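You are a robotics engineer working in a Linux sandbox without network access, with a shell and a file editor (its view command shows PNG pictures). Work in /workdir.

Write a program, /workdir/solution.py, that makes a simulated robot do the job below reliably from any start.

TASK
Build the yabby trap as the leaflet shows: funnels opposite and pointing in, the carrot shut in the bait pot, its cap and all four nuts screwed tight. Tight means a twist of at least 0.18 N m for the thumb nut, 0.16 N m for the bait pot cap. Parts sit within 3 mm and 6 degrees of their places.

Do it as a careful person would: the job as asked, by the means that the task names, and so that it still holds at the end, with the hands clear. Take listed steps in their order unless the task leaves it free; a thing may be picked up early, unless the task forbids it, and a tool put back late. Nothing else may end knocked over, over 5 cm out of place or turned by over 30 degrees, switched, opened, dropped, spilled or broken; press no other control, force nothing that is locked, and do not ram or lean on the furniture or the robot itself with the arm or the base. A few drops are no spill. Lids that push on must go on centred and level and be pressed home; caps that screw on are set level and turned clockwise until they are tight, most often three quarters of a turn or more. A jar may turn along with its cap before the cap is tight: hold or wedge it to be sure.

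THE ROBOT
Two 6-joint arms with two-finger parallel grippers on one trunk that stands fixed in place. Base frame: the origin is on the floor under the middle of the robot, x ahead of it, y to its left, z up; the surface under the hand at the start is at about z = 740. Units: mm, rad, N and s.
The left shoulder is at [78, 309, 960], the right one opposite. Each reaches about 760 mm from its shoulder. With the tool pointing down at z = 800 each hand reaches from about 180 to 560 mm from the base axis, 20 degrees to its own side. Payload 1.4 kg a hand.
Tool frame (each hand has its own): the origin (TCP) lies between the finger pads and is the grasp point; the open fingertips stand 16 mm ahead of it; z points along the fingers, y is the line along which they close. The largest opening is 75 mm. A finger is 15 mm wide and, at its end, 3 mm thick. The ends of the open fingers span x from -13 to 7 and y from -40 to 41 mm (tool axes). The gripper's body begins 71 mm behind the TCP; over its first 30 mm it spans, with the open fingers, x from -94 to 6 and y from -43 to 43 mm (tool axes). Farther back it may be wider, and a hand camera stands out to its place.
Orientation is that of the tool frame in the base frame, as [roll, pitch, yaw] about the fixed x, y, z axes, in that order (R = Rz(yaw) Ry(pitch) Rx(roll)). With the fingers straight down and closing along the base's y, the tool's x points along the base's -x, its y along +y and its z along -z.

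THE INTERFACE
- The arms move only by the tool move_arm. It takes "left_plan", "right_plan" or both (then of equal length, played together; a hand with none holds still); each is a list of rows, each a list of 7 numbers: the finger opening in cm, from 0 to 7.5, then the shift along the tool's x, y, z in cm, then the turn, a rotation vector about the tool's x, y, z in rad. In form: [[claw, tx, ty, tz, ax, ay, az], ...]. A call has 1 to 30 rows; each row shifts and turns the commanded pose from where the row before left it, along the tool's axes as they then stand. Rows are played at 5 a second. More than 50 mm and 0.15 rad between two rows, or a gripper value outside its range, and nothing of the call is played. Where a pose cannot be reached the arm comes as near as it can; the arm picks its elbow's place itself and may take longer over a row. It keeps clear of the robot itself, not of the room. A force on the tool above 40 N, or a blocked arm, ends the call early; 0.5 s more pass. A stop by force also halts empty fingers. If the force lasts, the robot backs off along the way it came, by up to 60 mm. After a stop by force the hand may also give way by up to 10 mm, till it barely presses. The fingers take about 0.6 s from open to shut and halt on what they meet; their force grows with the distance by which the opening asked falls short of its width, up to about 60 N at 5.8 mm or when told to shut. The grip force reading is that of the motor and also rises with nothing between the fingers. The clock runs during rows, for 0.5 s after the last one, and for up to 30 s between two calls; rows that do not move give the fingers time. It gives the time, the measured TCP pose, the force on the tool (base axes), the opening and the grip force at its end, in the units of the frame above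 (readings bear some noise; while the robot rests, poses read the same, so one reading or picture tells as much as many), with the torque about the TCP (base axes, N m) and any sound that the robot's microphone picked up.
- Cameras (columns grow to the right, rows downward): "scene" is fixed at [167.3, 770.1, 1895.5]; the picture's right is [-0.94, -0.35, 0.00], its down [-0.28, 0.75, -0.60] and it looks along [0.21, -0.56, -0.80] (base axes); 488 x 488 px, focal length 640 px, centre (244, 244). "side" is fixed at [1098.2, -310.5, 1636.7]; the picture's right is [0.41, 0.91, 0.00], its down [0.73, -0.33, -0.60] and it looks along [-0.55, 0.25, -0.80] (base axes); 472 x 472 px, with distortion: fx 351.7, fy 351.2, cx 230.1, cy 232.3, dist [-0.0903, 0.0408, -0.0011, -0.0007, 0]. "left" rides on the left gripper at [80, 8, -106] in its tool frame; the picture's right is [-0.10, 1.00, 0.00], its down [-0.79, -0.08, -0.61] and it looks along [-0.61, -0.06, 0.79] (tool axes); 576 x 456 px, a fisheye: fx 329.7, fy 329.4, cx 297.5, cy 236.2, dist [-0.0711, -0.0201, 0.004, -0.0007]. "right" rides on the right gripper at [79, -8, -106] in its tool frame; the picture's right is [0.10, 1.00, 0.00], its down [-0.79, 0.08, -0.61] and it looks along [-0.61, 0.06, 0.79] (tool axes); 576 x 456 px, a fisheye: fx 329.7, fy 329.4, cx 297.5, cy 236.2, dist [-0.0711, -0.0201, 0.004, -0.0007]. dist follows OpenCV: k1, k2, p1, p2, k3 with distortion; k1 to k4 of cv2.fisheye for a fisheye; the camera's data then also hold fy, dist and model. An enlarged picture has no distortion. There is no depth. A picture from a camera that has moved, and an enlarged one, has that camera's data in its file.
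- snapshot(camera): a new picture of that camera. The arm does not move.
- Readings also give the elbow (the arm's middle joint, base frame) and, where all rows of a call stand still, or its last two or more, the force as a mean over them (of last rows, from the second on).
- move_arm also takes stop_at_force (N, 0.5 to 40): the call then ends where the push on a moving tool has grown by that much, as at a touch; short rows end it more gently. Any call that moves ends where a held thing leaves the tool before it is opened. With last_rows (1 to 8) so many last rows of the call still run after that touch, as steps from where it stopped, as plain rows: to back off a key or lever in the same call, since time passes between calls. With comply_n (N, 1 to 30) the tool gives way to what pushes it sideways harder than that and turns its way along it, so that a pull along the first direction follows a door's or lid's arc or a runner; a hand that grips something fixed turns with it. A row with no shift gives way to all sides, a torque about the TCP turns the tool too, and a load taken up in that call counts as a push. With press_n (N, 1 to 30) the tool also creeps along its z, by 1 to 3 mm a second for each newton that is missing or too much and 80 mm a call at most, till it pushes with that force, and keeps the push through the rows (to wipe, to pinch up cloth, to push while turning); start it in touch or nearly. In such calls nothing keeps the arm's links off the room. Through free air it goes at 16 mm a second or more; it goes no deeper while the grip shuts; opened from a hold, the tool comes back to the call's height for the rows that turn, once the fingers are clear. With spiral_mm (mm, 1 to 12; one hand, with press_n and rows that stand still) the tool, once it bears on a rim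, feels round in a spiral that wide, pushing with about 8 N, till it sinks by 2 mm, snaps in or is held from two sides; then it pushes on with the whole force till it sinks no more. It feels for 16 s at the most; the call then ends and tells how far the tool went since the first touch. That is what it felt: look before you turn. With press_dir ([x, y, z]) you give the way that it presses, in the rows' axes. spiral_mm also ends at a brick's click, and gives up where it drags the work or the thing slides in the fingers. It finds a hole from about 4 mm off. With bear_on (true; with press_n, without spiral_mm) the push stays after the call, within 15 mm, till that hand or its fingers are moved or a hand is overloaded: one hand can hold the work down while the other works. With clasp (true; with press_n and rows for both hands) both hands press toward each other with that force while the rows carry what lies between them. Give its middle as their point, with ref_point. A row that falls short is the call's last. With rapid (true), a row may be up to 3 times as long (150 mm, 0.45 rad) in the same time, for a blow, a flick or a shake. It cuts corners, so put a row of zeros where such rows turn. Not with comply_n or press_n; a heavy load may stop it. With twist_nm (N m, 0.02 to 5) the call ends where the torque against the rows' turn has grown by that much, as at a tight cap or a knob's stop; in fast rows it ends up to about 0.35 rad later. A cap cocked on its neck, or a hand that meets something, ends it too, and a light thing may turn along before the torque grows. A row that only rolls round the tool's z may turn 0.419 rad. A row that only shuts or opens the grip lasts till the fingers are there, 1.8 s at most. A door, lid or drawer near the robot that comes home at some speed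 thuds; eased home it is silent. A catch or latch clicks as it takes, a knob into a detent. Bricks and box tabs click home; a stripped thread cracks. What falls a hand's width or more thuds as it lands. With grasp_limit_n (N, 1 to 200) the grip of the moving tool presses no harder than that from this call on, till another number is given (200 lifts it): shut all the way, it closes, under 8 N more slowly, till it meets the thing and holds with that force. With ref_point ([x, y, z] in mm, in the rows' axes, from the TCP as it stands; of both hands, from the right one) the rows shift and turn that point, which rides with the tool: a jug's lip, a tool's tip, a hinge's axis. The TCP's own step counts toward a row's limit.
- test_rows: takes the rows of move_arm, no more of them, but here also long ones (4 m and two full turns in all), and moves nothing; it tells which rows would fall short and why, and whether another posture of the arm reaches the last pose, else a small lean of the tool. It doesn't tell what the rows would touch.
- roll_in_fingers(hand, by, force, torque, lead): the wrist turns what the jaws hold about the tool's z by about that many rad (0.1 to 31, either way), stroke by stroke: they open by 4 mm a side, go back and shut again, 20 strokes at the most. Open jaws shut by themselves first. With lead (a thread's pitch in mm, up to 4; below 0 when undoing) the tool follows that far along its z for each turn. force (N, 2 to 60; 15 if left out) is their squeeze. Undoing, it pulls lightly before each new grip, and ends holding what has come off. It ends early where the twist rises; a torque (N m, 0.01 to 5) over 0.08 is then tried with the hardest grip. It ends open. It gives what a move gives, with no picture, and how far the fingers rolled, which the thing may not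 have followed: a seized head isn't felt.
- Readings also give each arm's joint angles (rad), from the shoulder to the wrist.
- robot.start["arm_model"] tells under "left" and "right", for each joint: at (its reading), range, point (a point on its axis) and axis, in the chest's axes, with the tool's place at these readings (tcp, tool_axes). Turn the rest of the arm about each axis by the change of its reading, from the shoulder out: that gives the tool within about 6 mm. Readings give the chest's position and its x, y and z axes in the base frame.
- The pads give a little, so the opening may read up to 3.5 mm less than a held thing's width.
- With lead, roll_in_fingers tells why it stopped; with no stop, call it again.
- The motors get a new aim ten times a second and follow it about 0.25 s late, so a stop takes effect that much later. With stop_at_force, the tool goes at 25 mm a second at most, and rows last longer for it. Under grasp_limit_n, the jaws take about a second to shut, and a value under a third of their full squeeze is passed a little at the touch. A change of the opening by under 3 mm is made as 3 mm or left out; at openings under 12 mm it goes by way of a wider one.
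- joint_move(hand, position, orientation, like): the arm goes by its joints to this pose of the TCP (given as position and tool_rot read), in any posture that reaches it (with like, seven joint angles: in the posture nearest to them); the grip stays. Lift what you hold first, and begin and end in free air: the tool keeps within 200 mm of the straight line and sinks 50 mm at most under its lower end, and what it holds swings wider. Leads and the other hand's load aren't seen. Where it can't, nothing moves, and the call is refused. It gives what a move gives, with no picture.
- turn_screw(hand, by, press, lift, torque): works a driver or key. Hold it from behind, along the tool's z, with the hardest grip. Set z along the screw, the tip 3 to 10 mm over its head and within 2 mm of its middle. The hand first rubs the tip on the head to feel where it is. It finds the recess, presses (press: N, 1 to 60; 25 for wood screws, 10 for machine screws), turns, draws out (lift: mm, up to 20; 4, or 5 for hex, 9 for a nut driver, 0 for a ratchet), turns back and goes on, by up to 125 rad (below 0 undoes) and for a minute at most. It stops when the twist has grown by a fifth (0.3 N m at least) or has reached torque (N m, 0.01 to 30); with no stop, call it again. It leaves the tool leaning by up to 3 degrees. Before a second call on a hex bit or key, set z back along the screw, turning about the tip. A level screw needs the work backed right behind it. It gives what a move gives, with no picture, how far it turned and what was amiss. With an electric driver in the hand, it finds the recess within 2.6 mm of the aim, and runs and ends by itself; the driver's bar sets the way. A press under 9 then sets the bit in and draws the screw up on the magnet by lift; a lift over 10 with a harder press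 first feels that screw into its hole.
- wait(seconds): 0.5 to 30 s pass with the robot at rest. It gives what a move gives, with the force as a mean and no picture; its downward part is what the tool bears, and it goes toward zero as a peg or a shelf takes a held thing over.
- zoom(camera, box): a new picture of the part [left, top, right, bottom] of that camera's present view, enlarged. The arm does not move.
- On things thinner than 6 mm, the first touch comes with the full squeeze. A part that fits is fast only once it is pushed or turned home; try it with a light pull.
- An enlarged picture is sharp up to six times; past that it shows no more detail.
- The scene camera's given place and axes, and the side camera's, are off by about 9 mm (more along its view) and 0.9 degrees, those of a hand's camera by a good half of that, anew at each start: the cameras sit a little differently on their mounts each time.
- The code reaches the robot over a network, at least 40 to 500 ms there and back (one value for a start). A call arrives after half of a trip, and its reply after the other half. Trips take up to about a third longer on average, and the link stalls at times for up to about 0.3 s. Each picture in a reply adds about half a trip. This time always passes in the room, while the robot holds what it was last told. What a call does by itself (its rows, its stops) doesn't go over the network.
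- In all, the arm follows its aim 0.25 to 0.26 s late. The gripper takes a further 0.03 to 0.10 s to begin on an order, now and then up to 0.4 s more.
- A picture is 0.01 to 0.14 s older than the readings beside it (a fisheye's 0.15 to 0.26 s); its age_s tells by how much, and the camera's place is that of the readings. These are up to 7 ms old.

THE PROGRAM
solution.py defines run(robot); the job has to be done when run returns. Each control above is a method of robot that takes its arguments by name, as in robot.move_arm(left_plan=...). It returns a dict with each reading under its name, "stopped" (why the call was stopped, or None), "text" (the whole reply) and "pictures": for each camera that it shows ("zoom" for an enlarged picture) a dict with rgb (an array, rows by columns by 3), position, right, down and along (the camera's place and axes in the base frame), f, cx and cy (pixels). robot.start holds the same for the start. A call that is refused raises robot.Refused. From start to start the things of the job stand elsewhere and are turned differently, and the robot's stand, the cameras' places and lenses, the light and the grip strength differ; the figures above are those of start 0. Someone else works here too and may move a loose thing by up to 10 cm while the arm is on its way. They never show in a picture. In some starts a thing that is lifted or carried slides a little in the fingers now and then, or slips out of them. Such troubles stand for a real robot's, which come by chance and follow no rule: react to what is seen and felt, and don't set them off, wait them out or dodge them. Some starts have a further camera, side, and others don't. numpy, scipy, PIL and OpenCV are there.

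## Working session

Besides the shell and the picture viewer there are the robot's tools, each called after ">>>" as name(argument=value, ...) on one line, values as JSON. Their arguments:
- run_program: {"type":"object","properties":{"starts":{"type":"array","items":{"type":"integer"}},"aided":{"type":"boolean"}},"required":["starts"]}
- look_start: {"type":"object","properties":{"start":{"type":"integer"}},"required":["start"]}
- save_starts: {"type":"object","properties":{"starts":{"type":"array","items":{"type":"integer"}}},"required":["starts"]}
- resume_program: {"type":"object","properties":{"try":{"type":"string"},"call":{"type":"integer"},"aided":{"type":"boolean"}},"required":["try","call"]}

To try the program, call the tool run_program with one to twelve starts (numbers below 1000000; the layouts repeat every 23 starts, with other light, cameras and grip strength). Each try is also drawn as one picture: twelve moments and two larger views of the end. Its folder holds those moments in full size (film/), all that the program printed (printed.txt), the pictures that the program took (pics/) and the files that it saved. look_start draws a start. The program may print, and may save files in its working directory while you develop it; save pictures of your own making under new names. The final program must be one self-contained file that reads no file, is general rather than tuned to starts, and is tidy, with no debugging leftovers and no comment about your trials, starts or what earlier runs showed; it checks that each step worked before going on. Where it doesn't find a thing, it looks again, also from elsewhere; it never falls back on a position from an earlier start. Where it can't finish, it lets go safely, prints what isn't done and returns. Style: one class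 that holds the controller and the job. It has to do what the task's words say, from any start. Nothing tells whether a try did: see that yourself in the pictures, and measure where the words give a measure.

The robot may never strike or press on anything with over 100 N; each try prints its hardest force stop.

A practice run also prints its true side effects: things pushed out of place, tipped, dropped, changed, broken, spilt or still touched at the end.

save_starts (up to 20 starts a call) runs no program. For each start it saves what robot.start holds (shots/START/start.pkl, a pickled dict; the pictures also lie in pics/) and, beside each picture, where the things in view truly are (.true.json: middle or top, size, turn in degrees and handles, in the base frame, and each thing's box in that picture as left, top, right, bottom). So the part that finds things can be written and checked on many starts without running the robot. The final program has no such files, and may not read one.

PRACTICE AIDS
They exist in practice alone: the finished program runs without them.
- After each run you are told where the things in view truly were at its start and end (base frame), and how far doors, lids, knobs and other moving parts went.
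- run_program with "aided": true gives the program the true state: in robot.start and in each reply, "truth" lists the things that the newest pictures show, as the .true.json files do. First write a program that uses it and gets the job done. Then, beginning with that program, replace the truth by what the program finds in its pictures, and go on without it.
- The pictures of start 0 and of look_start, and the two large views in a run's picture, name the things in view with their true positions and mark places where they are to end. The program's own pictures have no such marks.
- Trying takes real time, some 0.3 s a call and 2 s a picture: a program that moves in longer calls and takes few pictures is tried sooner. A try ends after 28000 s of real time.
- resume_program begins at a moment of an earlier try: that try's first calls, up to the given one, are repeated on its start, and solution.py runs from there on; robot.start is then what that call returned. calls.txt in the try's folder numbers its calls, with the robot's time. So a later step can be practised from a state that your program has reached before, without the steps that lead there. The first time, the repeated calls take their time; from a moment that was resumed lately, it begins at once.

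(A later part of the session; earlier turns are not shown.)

View /workdir/v/z.png

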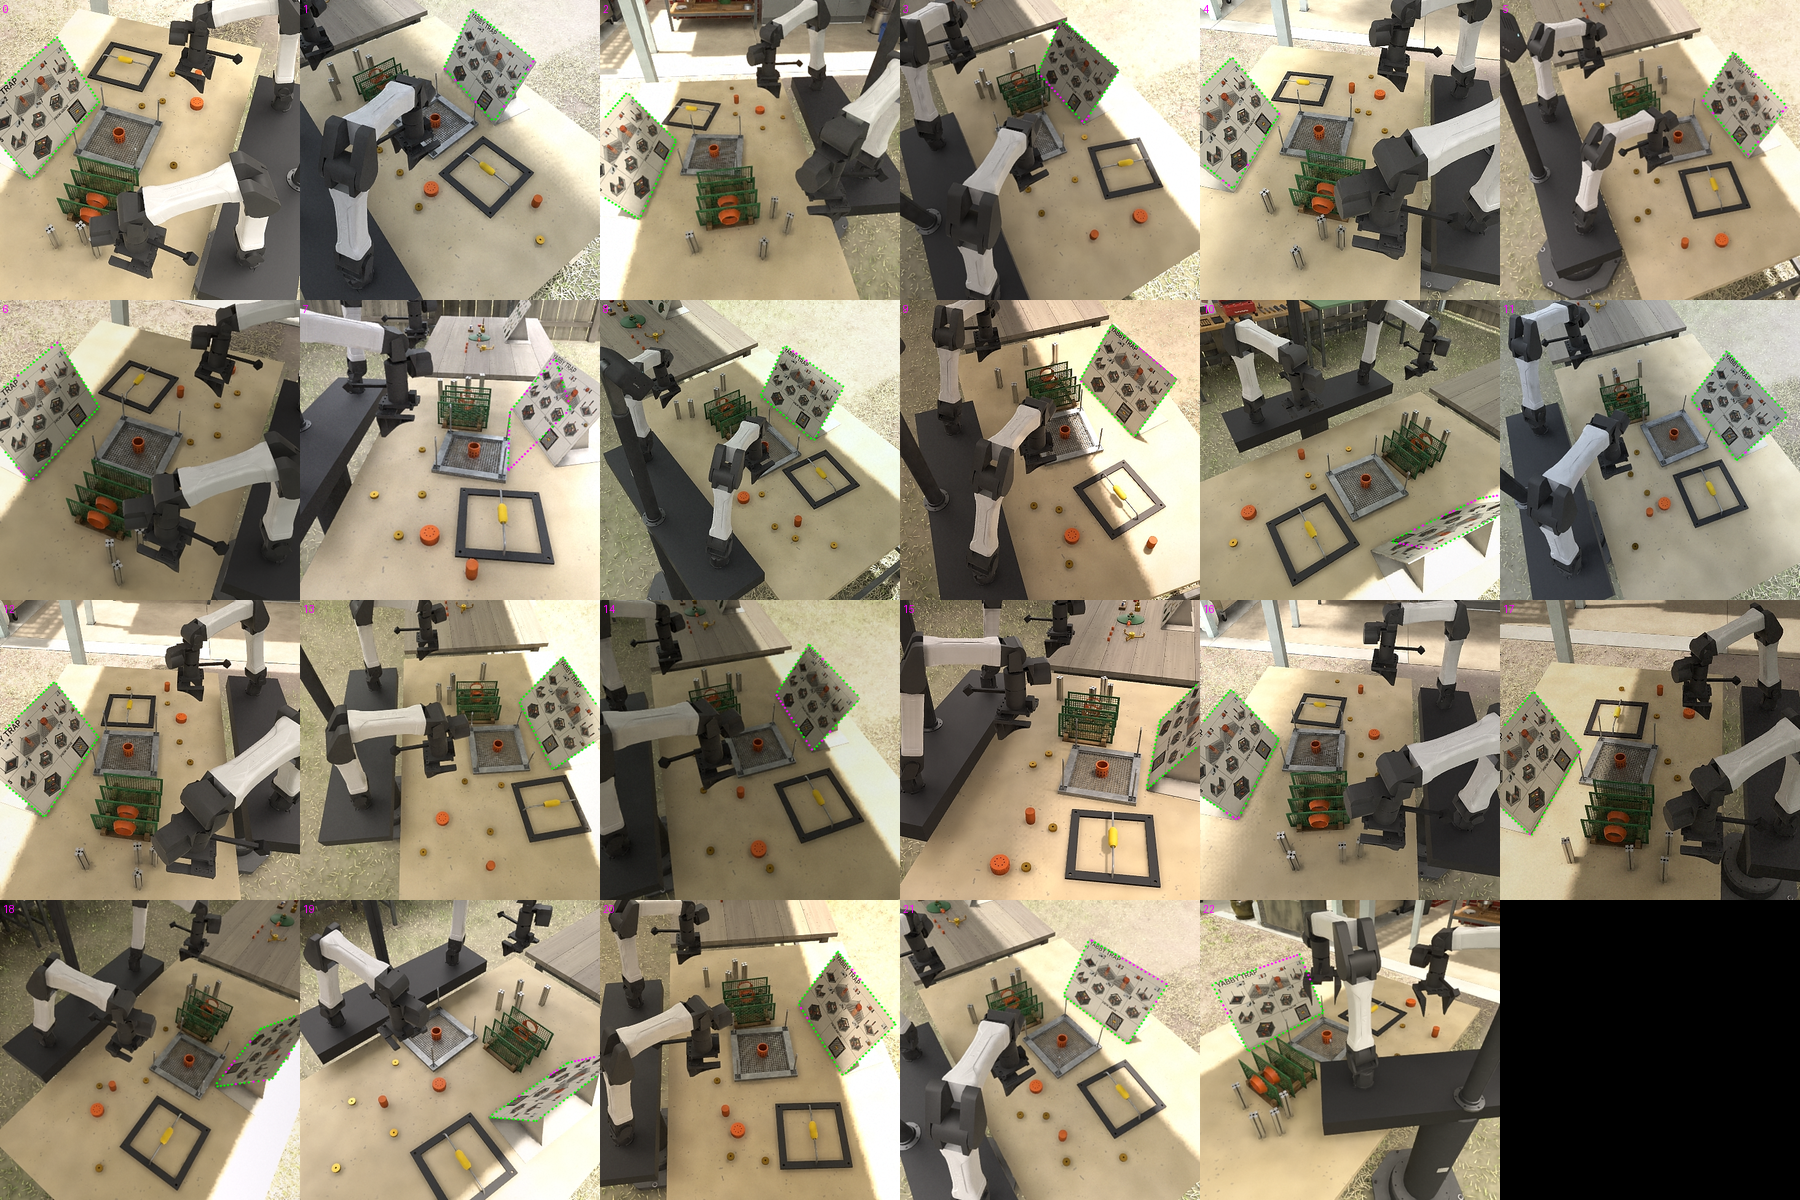

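```bash
cd /workdir; wc -l src/*; cat src/a_geometry.py
```

```text
   494 src/a_geometry.py
   334 src/b_vision.py
   434 src/c_core.py
   143 src/d_find.py
   240 src/e_handle.py
   192 src/f_fit.py
   143 src/g_job.py
  1980 total
"""Builds the yabby trap with two soft arms and the cameras on their hands.

One Kalman filter holds the errors of both arms, the mounts of the cameras and the place of
every part; it is fed by fitting edge models of the parts to pictures.  The base is drawn into
the reach of both arms.  Each part is then picked, measured in the hand, felt into its seat and
checked in a picture.  Lengths are in mm, angles in rad, forces in N.
"""
import itertools
import math
from types import SimpleNamespace

import cv2
import numpy as np
from scipy.optimize import linear_sum_assignment
from scipy.sparse.csgraph import dijkstra

PI = math.pi
TABLE = 740.0


# ------------------------------------------------------------------ rigid motions

def spin(axis, angle):
    """Pose(s) turned about the x (0), y (1) or z (2) axis."""
    angle = np.asarray(angle, float)
    pose = np.tile(np.eye(4), angle.shape + (1, 1))
    i, j = (axis + 1) % 3, (axis + 2) % 3
    pose[..., i, i] = pose[..., j, j] = np.cos(angle)
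    pose[..., j, i] = np.sin(angle)
    pose[..., i, j] = -np.sin(angle)
    return pose


def shift(x=0.0, y=0.0, z=0.0):
    """Pose(s) shifted along the axes."""
    x, y, z = np.broadcast_arrays(x, y, z)
    pose = np.tile(np.eye(4), x.shape + (1, 1))
    pose[..., 0, 3], pose[..., 1, 3], pose[..., 2, 3] = x, y, z
    return pose


def inverse(pose):
    return np.linalg.inv(pose)


def motion(vector):
    """The pose of a rotation vector and a shift."""
    pose = shift(*vector[3:])
    pose[:3, :3] = cv2.Rodrigues(np.array(vector[:3], float))[0]
    return pose


def twist(pose):
    """The rotation vector and the shift of a pose."""
    turn = pose[:3, :3]
    axis = np.array([turn[2, 1] - turn[1, 2], turn[0, 2] - turn[2, 0], turn[1, 0] - turn[0, 1]]) / 2
    sine = np.linalg.norm(axis)
    angle = math.atan2(sine, (np.trace(turn) - 1) / 2)
    axis = axis * angle / max(sine, 1e-12) if angle < 3 else cv2.Rodrigues(turn)[0].ravel()
    return np.r_[axis, pose[:3, 3]]


def adjoint(pose):
    """Carries a twist from a body's own axes into those that its pose is given in."""
    turn = pose[:3, :3]
    return np.block([[turn, np.zeros((3, 3))], [np.cross(pose[:3, 3], turn.T).T, turn]])


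def carry(pose, points):
    """Points given in a body's axes, in the axes that its pose(s) is given in."""
    return np.asarray(points, float) @ np.swapaxes(pose[..., :3, :3], -1, -2) + pose[..., None, :3, 3]


def heading(pose):
    return math.atan2(pose[1, 0], pose[0, 0])


def wrap(angle, period=2 * PI):
    return (angle + period / 2) % period - period / 2


def length(vectors):
    return np.sqrt((np.asarray(vectors) ** 2).sum(-1))


def on_table(x, y, yaw=0.0):
    return shift(x, y, TABLE) @ spin(2, yaw)


def between(start, goal, steps):
    """Poses on the straight way to a goal."""
    turn, way = twist(inverse(start) @ goal)[:3], goal[:3, 3] - start[:3, 3]
    return np.array([shift(*(way * part)) @ start @ motion(np.r_[turn * part, 0, 0, 0])
                     for part in np.arange(1, steps + 1) / steps])


# ------------------------------------------------------------------ the arms

SIDE = {"left": 1, "right": -1}
OTHER = {"left": "right", "right": "left"}
DOWN = spin(1, PI)
UPPER_ARM, FOREARM, FOREARM_BEND = 264.0, math.hypot(245, 60), math.atan2(60, 245)
FLANGE_TO_TOOL = np.array([44.0, 0.0, 166.3])
LOWEST = np.array([-2.583, -1.536, FOREARM_BEND + 0.15, -1.536, 0.035, -2.059])
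HIGHEST = np.array([3.019, 2.059, 3.054, 1.536, 3.107, 2.059])
STIFFNESS = np.array([80.0, 80.0, 80.0, 10.0, 10.0, 10.0]) * 1000
FRICTION_LAG = np.array([5.0, 10.5, 5.0, 5.0, 6.0, 5.5]) / 1000
LEVERS = np.array([450, 450, 350, 220, 170, 110])
PLAY = 0.0011
# Typical values and spreads of a joint's offset, play, flex by torque, and backlash by way and by load.
JOINT_ERRORS = np.array([[0] * 6, [0] * 6, [0, 0.7, 1, 6, 3, 0], [-2.3, -0.5, -0.3, 0, -0.7, -0.4],
                         [0, 0, 0, 1, 0.7, 0]]) / 1000
JOINT_SPREADS = np.array([[16] * 6, [PLAY * 1000] * 6, [0.01, 0.7, 1, 4, 4, 0.01], [1.2] + [0.5] * 5,
                          [0.01, 0.01, 0.01, 1, 1, 0.01]]) / 1000
LINK_WEIGHTS = ((1, (0, 0, 130), 15.0), (2, (-50, 0, 120), 10.0), (3, (0, 0, 40), 4.5),
                (4, (0, 0, 20), 4.0), (5, (0, 0, 70), 7.5))


def links(hand, joints):
    """Poses of the six links and of the tool."""
    side, q = SIDE[hand], np.moveaxis(np.asarray(joints, float), -1, 0)
    steps = (shift(60, 300 * side, 960) @ spin(2, -side * q[0]), shift(20) @ spin(1, q[1]),
             shift(z=UPPER_ARM) @ spin(1, q[2]), shift(-60, 0, 245) @ spin(1, q[3]),
             shift(z=74) @ spin(0, side * (PI / 2 - q[4])), spin(2, -side * q[5]), shift(*FLANGE_TO_TOOL))
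    return list(itertools.accumulate(steps, np.matmul))


def solve(hand, tool):
    """Joint angles for tool pose(s), and how far they stay inside their limits."""
    side, turn = SIDE[hand], tool[..., :3, :3]
    wrist = tool[..., :3, 3] - turn @ FLANGE_TO_TOOL - [60, 300 * side, 960]
    bearing = np.arctan2(wrist[..., 1], wrist[..., 0])
    local = spin(2, -bearing)[..., :3, :3] @ turn
    pitch = wrap(np.arctan2(local[..., 0, 2], local[..., 2, 2]) - 2.5) + 2.5
    lean = -np.arcsin(np.clip(local[..., 1, 2], -1, 1))
    rest = (spin(0, -lean) @ spin(1, -pitch))[..., :3, :3] @ local
    roll = np.arctan2(rest[..., 1, 0], rest[..., 0, 0])
    out = length(wrist[..., :2]) - 20 - 74 * np.sin(pitch)
    up = wrist[..., 2] - 74 * np.cos(pitch)
    cosine = (out ** 2 + up ** 2 - UPPER_ARM ** 2 - FOREARM ** 2) / (2 * UPPER_ARM * FOREARM)
    bend = np.arccos(np.clip(cosine, -1, 1))
    shoulder = np.arctan2(out, up) - np.arctan2(FOREARM * np.sin(bend), UPPER_ARM + FOREARM * np.cos(bend))
    elbow = bend + FOREARM_BEND
    joints = np.stack([-side * bearing, shoulder, elbow, pitch - shoulder - elbow,
                       PI / 2 - side * lean, -side * roll], -1)
    return joints, np.minimum(joints - LOWEST, HIGHEST - joints).min(-1)


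def out_from(hand, pose):
    """How far pose(s) lie from the upright axis of a shoulder."""
    return length(pose[..., :2, 3] - [60, 300 * SIDE[hand]])


def joint_twists(hand, frames):
    """Column by column, the twist that each joint gives to the tool, in the room's axes."""
    side = SIDE[hand]
    axes = np.stack([sign * frame[..., :3, k] for frame, k, sign in
                     zip(frames, (2, 1, 1, 1, 0, 2), (-side, 1, 1, 1, -side, -side))], -1)
    points = np.stack([frame[..., :3, 3] for frame in frames[:6]], -1)
    return np.concatenate([axes, np.cross(points, axes, axis=-2)], -2)


def point_rates(twists, point):
    """How a point moves with each of the twists (3 rows)."""
    return np.cross(twists[..., :3, :], point[..., None], axis=-2) + twists[..., 3:, :]


def own_weight(hand, frames):
    """The torque of the arm's weight on each joint, in N m."""
    twists, torque = joint_twists(hand, frames), 0.0
    for link, centre, weight in LINK_WEIGHTS:
        rising = point_rates(twists, carry(frames[link], [centre])[..., 0, :])[..., 2, :]
        torque = torque - weight * rising * (np.arange(6) <= link)
    return torque / 1000


def chain(start, end, radius, spacing=None):
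    """Balls (x, y, z, radius) along a line."""
    count = int(length(np.subtract(end, start)) / (spacing or radius)) + 2
    return np.c_[np.linspace(start, end, count), np.full(count, radius)]


FINGER_Z = np.array([14.9, 5.0, -12.0, -25.0, -40.0, -52.0, -62.0])
FINGER_THICKNESS = np.array([1.75, 3.44, 6.34, 11.63, 17.79, 22.43, 22.71])


def finger_balls():
    """Balls that fill the finger on the tool's +y side when the hand is shut."""
    rows = []
    for z, radius, back in ((12.5, 2.2, -8), (8, 2.5, -13), (3, 2.9, -18), (-3, 3.3, -24), (-10, 4, -31),
                            (-18, 5.5, -40), (-28, 8, -53), (-40, 11, -76), (-54, 13, -104)):
        rows.append(chain((8 - radius, radius - 0.6, z), (back + radius, radius - 0.6, z), radius, 2.4 * radius))
    return np.vstack(rows)


FINGER = finger_balls()
PALM = np.vstack([chain((x, -38, -86), (x, 38, -86), 17, 26) for x in (-10, -33, -56, -79)]
                 + [chain((-44, 0, -115), (-44, 0, -190), 34)])
CAMERA = np.vstack([chain((x, 0, z), (x, 16, z), 8, 17) for x, z in ((88, -108), (95, -117), (86, -124))]
                   + [chain((76, 8, -120), (-10, 0, -133), 8, 16)])
ARM = ((1, chain((0, 0, 150), (0, 0, 264), 48)), (2, chain((-45, 0, 0), (-60, 0, 245), 46)),
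       (3, np.array([[-45.0, 0, 74, 42], [0, 0, 74, 40]])))


def hand_balls(hand, gap):
    """Balls that fill a hand, in the tool's axes; the camera's come last."""
    finger = FINGER + [0, gap / 2, 0, 0]
    return np.vstack([finger, finger * [1, -1, 1, 1], PALM, CAMERA * [1, SIDE[hand], 1, 1]])


def rough_hand_balls(hand, gap):
    """A few large balls that hold a hand."""
    return np.array([[0, 0, 4, gap / 2 + 14], [-15, 0, -25, gap / 2 + 24], [-25, 0, -72, gap / 2 + 38],
                     [-75, 0, -72, gap / 2 + 38], [-44, 0, -140, 42], [-44, 0, -190, 40],
                     [88, 8 * SIDE[hand], -116, 22], [50, 0, -125, 20], [15, 0, -130, 20]])


def carry_balls(pose, balls):
    centres = carry(pose, balls[..., :3])
    return np.concatenate([centres, np.broadcast_to(balls[..., 3:], centres.shape[:-1] + (1,))], -1)


def arm_balls(hand, joints, tool_balls):
    frames = links(hand, joints)
    return np.concatenate([carry_balls(frames[link], balls) for link, balls in ARM + ((6, tool_balls),)], -2)


# ------------------------------------------------------------------ shapes of the parts

SLABS = np.array([[1, 0, 0], [0, 1, 0], [0, 0, 1], [0.7071, 0.7071, 0], [0.7071, -0.7071, 0]])
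ROD_SPAN, ROD_TOP, POST_HEIGHT, WALL_LENGTH, WALL_HEIGHT = 112.0, 142.0, 112.0, 210.0, 105.0
POT_TOP, SOCKET_FLOOR, RIM_THICKNESS, GRIP_HEIGHT = 46.2, 10.0, 6.5, 36.0
POST_TOP = SOCKET_FLOOR + POST_HEIGHT
QUARTERS = spin(2, np.arange(4) * PI / 2)
CORNERS = QUARTERS @ shift(ROD_SPAN, ROD_SPAN)
SLOTS = QUARTERS @ shift(0, -ROD_SPAN, 16)
RACK_SLOTS = shift(0, np.array([-79.0, -25.0, 29.0, 83.0]), 8) @ spin(0, 0.04)


def block(low, high, pose=np.eye(4)):
    """A solid: its pose, and its half widths across the five SLABS."""
    half = np.subtract(high, low) / 2
    return pose @ shift(*np.add(low, half)), np.r_[half, [(half[0] + half[1]) * 0.7071] * 2]


def drum(radius, bottom, top, pose=np.eye(4)):
    return pose @ shift(z=(bottom + top) / 2), np.array([radius, radius, (top - bottom) / 2, radius, radius])


def circle(radius, count=24):
    angles = np.arange(count) * 2 * PI / count
    return np.c_[np.cos(angles), np.sin(angles)] * radius * (1 + (PI / count) ** 2 / 3)


def rectangle(half_x, half_y=None):
    return np.array([[1, 1], [-1, 1], [-1, -1], [1, -1]]) * [half_x, half_y or half_x]


def prism(outline, bottom, top, pose=np.eye(4), creases="", parts="tbv"):
    """Edges of a prism whose outline has the material on its left.

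    An edge is five rows: its two ends, the normals of its two faces, and whether it also shows
    between two lit faces.  The letters name the top, the bottom and the upright edges.
    """
    edges, count = [], len(outline)
    along = np.roll(outline, -1, 0) - outline
    normals = np.c_[along[:, 1], -along[:, 0], np.zeros(count)] / length(along)[:, None]
    for i in range(count):
        here, there = outline[i], outline[(i + 1) % count]
        for part, start, end, face in (("t", (*here, top), (*there, top), (0, 0, 1)),
                                       ("b", (*here, bottom), (*there, bottom), (0, 0, -1)),
                                       ("v", (*here, bottom), (*here, top), normals[i - 1])):
            hollow = part == "v" and np.cross(normals[i - 1], normals[i])[2] < 0
            if part in parts and not hollow:
                edges.append([*carry(pose, [start, end]), pose[:3, :3] @ normals[i], pose[:3, :3] @ face,
                              [part in creases] * 3])
    return edges


def shape(edges, solids, colour=None, weight=0.0, leading=((0, 0, 0),)):
    """The model of a part: edges to see it by, solids and balls that fill it, and the points that enter first."""
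    balls = []
    for pose, half in solids:
        radius = min(max(half[:3].min(), 7.0), 14.0)
        axes = [np.linspace(-span, span, int(span / radius + 1.9)) for span in np.maximum(half[:3] - radius, 0)]
        centres = carry(pose, list(itertools.product(*axes)))
        balls.append(np.c_[centres, np.full(len(centres), radius)])
    return SimpleNamespace(edges=np.array(edges, float), solids=solids, colour=colour, weight=weight,
                           leading=np.array(leading, float),
                           balls=np.vstack(balls) if balls else np.zeros((0, 4)))


def base_shape():
    edges = (prism(rectangle(127), 0, 16, creases="t") + prism(rectangle(100)[::-1], 6, 16, creases="t", parts="t")
             + prism(circle(21.6), 22, POT_TOP, parts="tv")
             + prism(circle(17.6)[::-1], 6, POT_TOP, creases="t", parts="t"))
    solids = [drum(21.6, 0, POT_TOP), block((-100, -100, 0), (100, 100, 6))]
    for quarter, corner in zip(QUARTERS, CORNERS):
        edges += prism(circle(3, 12), 22, ROD_TOP - 1, corner, parts="v")
        edges += prism(circle(2, 8), 0, ROD_TOP, corner, creases="t", parts="t")
        solids += [block((100, -127, 0), (127, 127, 16), quarter), drum(3, 16, ROD_TOP, corner)]
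    return shape(edges, solids)


def post_shape():
    face = [(11, -2.5, 0), (6, -2.5, 0), (6, 2.5, 0), (11, 2.5, 0), (11, 11, 0)]
    outline = carry(QUARTERS, face).reshape(-1, 3)[:, :2]
    edges = (prism(outline, 0, POST_HEIGHT, creases="tb")
             + prism(rectangle(3.5)[::-1], 0, POST_HEIGHT, creases="tb", parts="tb"))
    return shape(edges, [block((-11, -11, 0), (11, 11, POST_HEIGHT))], weight=1.0)


def wall_shape(funnel):
    solids = [block((-WALL_LENGTH / 2, -2, 0), (WALL_LENGTH / 2, 2, WALL_HEIGHT))]
    if funnel:
        solids.append(drum(35, 0, 20, shift(z=WALL_HEIGHT / 2) @ spin(0, -PI / 2)))
    return shape(prism(rectangle(WALL_LENGTH / 2, 1.75), 0, WALL_HEIGHT), solids, "green", 0.5,
                 [(end * WALL_LENGTH / 2, 0, 0) for end in (-1, 1)])


def rack_shape():
    """The rack, which is seen by the four walls that stand in it."""
    edges = [edge for slot in RACK_SLOTS for edge in prism(rectangle(WALL_LENGTH / 2, 1.75), 0, WALL_HEIGHT, slot)]
    solids = [block((-85, -102, 0), (85, 106, 8))] + [block((x, -95, 8), (x + 20, 99, 28)) for x in (-82, 62)]
    return shape(edges, solids, "green")


def rim_shape():
    along_x = shift(z=GRIP_HEIGHT) @ spin(1, PI / 2)
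    edges = prism(rectangle(125), 0, RIM_THICKNESS) + prism(rectangle(99)[::-1], 0, RIM_THICKNESS)
    solids = [drum(13, -28, 28, along_x), drum(3, -108, 108, along_x)]
    for quarter in QUARTERS:
        solids.append(block((99, -125, 0), (125, 125, RIM_THICKNESS), quarter))
    solids += [drum(4, RIM_THICKNESS, GRIP_HEIGHT, shift(x)) for x in (-109, 109)]
    return shape(edges, solids, None, 2.0, CORNERS[:, :3, 3])


def leaflet_shape():
    """A board of the size A3 that leans back on its foot."""
    lean = spin(1, PI / 6)
    return shape(prism(rectangle(1, 210), 0, 297, lean),
                 [block((-1, -210, 0), (3, 210, 297), lean), block((0, -210, 0), (190, 210, 1))])


def lathe(profile, pose=np.eye(4), count=36):
    """Outline edges of a convex body turned from (radius, height) pairs that rise."""
    profile = np.array([(0, profile[0][1]), *profile, (0, profile[-1][1])], float)
    slope = np.diff(profile, axis=0)
    normals = np.c_[slope[:, 1], np.zeros(len(slope)), -slope[:, 0]] / length(slope)[:, None]
    corners = np.c_[profile[:, 0] * (1 + (PI / count) ** 2 / 3), np.zeros(len(profile)), profile[:, 1]]
    edges, none = [], np.zeros(3)
    for k in range(count):
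        before, here, middle, there = pose @ spin(2, (k + np.array([-0.5, 0, 0.5, 1])) * 2 * PI / count)
        points, faces = carry(here, corners), normals @ middle[:3, :3].T
        for i in range(1, len(profile) - 1):
            edges.append([points[i], carry(there, corners)[i], faces[i - 1], faces[i], none])
            if i < len(profile) - 2:
                edges.append([points[i], points[i + 1], before[:3, :3] @ normals[i], faces[i], none])
    return edges


def round_shape(profile, colour, weight):
    radius, height = np.max(profile, 0)
    return shape(lathe(profile), [drum(radius, 0, height)], colour, weight)


def fingers_shape(gap):
    """The outlines of the two fingers as the hand's own camera sees them."""
    edges = []
    for side in (-1, 1):
        outer = np.c_[7.87 + (16 - FINGER_Z) * 0.011, gap / 2 + FINGER_THICKNESS, FINGER_Z]
        inner = np.array([[-50, gap / 2 + 1.94, -33.2], [-5.36, gap / 2 - 0.81, 14.9], [7.87, gap / 2 - 0.81, 14.9]])
        for line, outward in ((outer, side), (inner, -side)):
            line = line * [1, side, 1]
            edges += [[start, end, (-1, outward * 0.01, 1), (1, 0, -1), (1, 1, 1)] for start, end in zip(line, line[1:])]
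    return shape(edges, [])


SHAPES = {"base": base_shape(), "post": post_shape(), "mesh wall": wall_shape(False),
          "funnel wall": wall_shape(True), "rack": rack_shape(), "rim": rim_shape(), "leaflet": leaflet_shape(),
          "fingers": fingers_shape(75),
          "nut": round_shape(((13.1, 2.4), (13.1, 12.4)), "brass", 0.4),
          "cap": round_shape(((25.9, 0), (25.9, 22.7), (24.2, 24.4)), "orange", 0.2),
          "carrot": round_shape(((13.0, 0), (14.6, 9.4), (14.5, 47.5), (13.6, 48.6)), "orange", 0.3)}
KIT = {"base": 1, "rack": 1, "leaflet": 1, "rim": 1, "cap": 1, "carrot": 1, "nut": 4, "post": 4,
       "mesh wall": 2, "funnel wall": 2}
ROUND = ("nut", "cap", "carrot")
TRUNK = (block((-70, -440, 770), (160, 440, 862)), drum(45, 860, 1900),
         drum(62, 860, 990, shift(60, 300)), drum(62, 860, 990, shift(60, -300)))
SQUARE = block((-127, -127, 0), (127, 127, ROD_TOP))
LAYER = block((-200, -900, TABLE), (1000, 900, TABLE + ROD_TOP))


def room_between(solids, balls, far=45.0):
    """The least room, up to a far limit, between the solids and the balls (last two axes)."""
    flat = balls.reshape(-1, 4)
    room = np.full(len(flat), far)
    for pose, half in solids:
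        extent = np.abs(pose[:3, :3]) @ half[:3] + far
        near = np.flatnonzero(flat[:, 2] - flat[:, 3] < pose[2, 3] + extent[2])
        for axis in (1, 0):
            near = near[np.abs(flat[near, axis] - pose[axis, 3]) - flat[near, 3] < extent[axis]]
        if len(near):
            beyond = np.abs((flat[near, :3] - pose[:3, 3]) @ (pose[:3, :3] @ SLABS.T)) - half
            distance = np.maximum(length(np.maximum(beyond[:, :3], 0)), beyond.max(1))
            room[near] = np.minimum(room[near], distance - flat[near, 3])
    return room.reshape(balls.shape[:-1]).min(-1)


def room_to_balls(others, balls):
    """The least room between two sets of balls; the second may have further leading axes."""
    square = ((balls[..., :3] ** 2).sum(-1)[..., None] - 2 * balls[..., :3] @ others[:, :3].T
              + (others[:, :3] ** 2).sum(-1))
    return (np.sqrt(np.maximum(square, 0)) - others[:, 3] - balls[..., 3:]).min((-1, -2))


def hidden(points, solids, balls):
    """Which points (camera axes) lie behind the solids or the balls."""
    distance = length(points)
    rays = points / distance[:, None]
    depth = rays @ balls[:, :3].T
    aside = length(balls[:, :3]) ** 2 - depth ** 2
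    covered = ((aside < balls[:, 3] ** 2) & (depth > 0) & (depth < distance[:, None] + balls[:, 3] / 2)).any(1)
    for pose, half in solids:
        normals = pose[:3, :3] @ SLABS.T
        inner = half - 0.4
        if half[3] == half[0]:
            inner = inner * [0.92, 0.92, 1, 0.92, 0.92]
        rate, middle = rays @ normals + 1e-9, pose[:3, 3] @ normals
        first, second = (middle - inner) / rate, (middle + inner) / rate
        enter, leave = np.minimum(first, second).max(1), np.maximum(first, second).min(1)
        covered |= (enter < leave) & (leave > 0) & (enter < distance)
    return covered


# ------------------------------------------------------------------ how the parts are held and where they go

PAD = np.array([[1.0, 0.0, 9.0]])
BACK_OFF = 60.0
UPRIGHT_REACH = 430.0
SLIDE = (0.01, 0.03, 0.01, 1.0, 0.1, 2.0)  # sigmas of a part's creep in the fingers
NUDGE = (0, 0, 0.002, 0.5, 0.5, 0)  # sigmas of the base's creep on the table
TIGHT = 380.0  # the twist in N mm that a nut or the cap has to stand
ALL_ROUND, BOTH_WAYS = np.arange(24) * PI / 12, (0, PI)
TILTS = np.radians([0, 10, 20, 30, 37, 44, 50])
WALL_PINCH = WALL_HEIGHT - 9


def grasps(points, yaws, tilts, best_tilt, leans=(0.0,)):
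    """Tool poses in a part's axes that put the pads on one of the points (x, z, cost), and their costs."""
    rows = np.array([(*point, yaw, tilt, lean) for point in points for yaw in yaws for tilt in tilts for lean in leans])
    x, z, cost, yaw, tilt, lean = rows.T
    poses = spin(2, yaw) @ shift(x, 0, z) @ spin(0, lean) @ spin(1, -tilt) @ DOWN @ shift(*-PAD[0])
    return poses, cost + 2 * (tilt - best_tilt) ** 2 + 2 * lean ** 2


def hold(grasp_set, width, opening, lift, squeeze=200, clear_of=()):
    """A way to hold a part: the grasps, the fingers' gap on it and before it, and how far it is first lifted."""
    poses, costs = grasp_set
    hands = np.vstack([hand_balls(hand, opening) for hand in SIDE])
    room = np.min([room_between(clear_of, carry_balls(poses @ shift(z=-back), hands)) for back in (0, 30, 60)], 0)
    return SimpleNamespace(grasps=poses[room > 6], costs=(costs + 3 / room)[room > 6], width=width, opening=opening,
                           lift=lift, squeeze=squeeze)


def seats(places, height, yaws, contact):
    """Place by place, the poses on the base that suit a part, and the height at which it first touches."""
    poses = (places @ shift(z=height))[:, None] @ spin(2, np.array(yaws, float))
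    return SimpleNamespace(places=poses, contact=contact, rise=contact + 25 - poses[0, 0, 2, 3])


WALL_HOLD = hold(grasps([(x, WALL_PINCH, abs(x) / 80) for x in (0, -25, 25, -50, -70)], BOTH_WAYS, TILTS[:6], 0.35),
                 3, 26, 45)
HOLDS = {"nut": hold(grasps([(0, 9.5, 0)], ALL_ROUND, TILTS, 0), 24, 48, 35),
         "cap": hold(grasps([(0, 17, 0)], ALL_ROUND, TILTS, 0), 51, 75, 35),
         "upright cap": hold(grasps([(0, 17, 0)], ALL_ROUND, [0], 0), 51, 75, 35),
         "carrot": hold(grasps([(0, 45, 0)], ALL_ROUND, TILTS, 0), 28, 54, 35, 20),
         "post": hold(grasps([(0, 80, 0), (0, 95, 0.2), (0, 105, 0.5)], ALL_ROUND[::6], np.r_[TILTS, 0.98, 1.08], 0.45),
                      22, 48, 30),
         "mesh wall": WALL_HOLD, "funnel wall": WALL_HOLD,
         "give wall": hold(grasps([(-70, WALL_PINCH, 0)], BOTH_WAYS, TILTS[4:5], 0), 3, 26, 45),
         "take wall": hold(grasps([(-50, WALL_PINCH, 0)], BOTH_WAYS, TILTS[5:6], 0), 3, 30, 0),
         "rim": hold(grasps([(x, GRIP_HEIGHT, abs(x) / 60) for x in (0, -10)], BOTH_WAYS, TILTS[:6], 0.2,
                            np.radians(np.arange(-50, 51, 10))), 25, 48, 30),
         "wire": hold(grasps([(x, GRIP_HEIGHT - 1, 0) for x in (-60, -80)], BOTH_WAYS, TILTS, 0.5), 5, 34, 0),
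         "base": hold(grasps([(0, 36, 0)], ALL_ROUND, TILTS, 0.5), 43, 75, 0, clear_of=SHAPES["base"].solids[1:])}
MIDDLE = np.eye(4)[None]
# In the leaflet's order.  The rim's handle runs along the funnel walls.
SEATS = {"carrot": seats(MIDDLE, 20, ALL_ROUND, POT_TOP), "cap": seats(MIDDLE, POT_TOP - 1, ALL_ROUND, POT_TOP),
         "post": seats(CORNERS, SOCKET_FLOOR, ALL_ROUND[::6], ROD_TOP),
         "mesh wall": seats(SLOTS[1::2], 0, BOTH_WAYS, POST_TOP), "funnel wall": seats(SLOTS[::2], 0, [0], POST_TOP),
         "rim": seats(MIDDLE, POST_TOP, BOTH_WAYS, ROD_TOP), "nut": seats(CORNERS, 135.5, ALL_ROUND, ROD_TOP)}
THREADS = {"nut": SimpleNamespace(pitch=1.0, home=130.0, grasp=grasps([(0, 11.5, 0)], [0], [0], 0)[0][0]),
           "cap": SimpleNamespace(pitch=4.0, home=38.0, grasp=grasps([(0, 17, 0)], [0], [0], 0)[0][0])}
```

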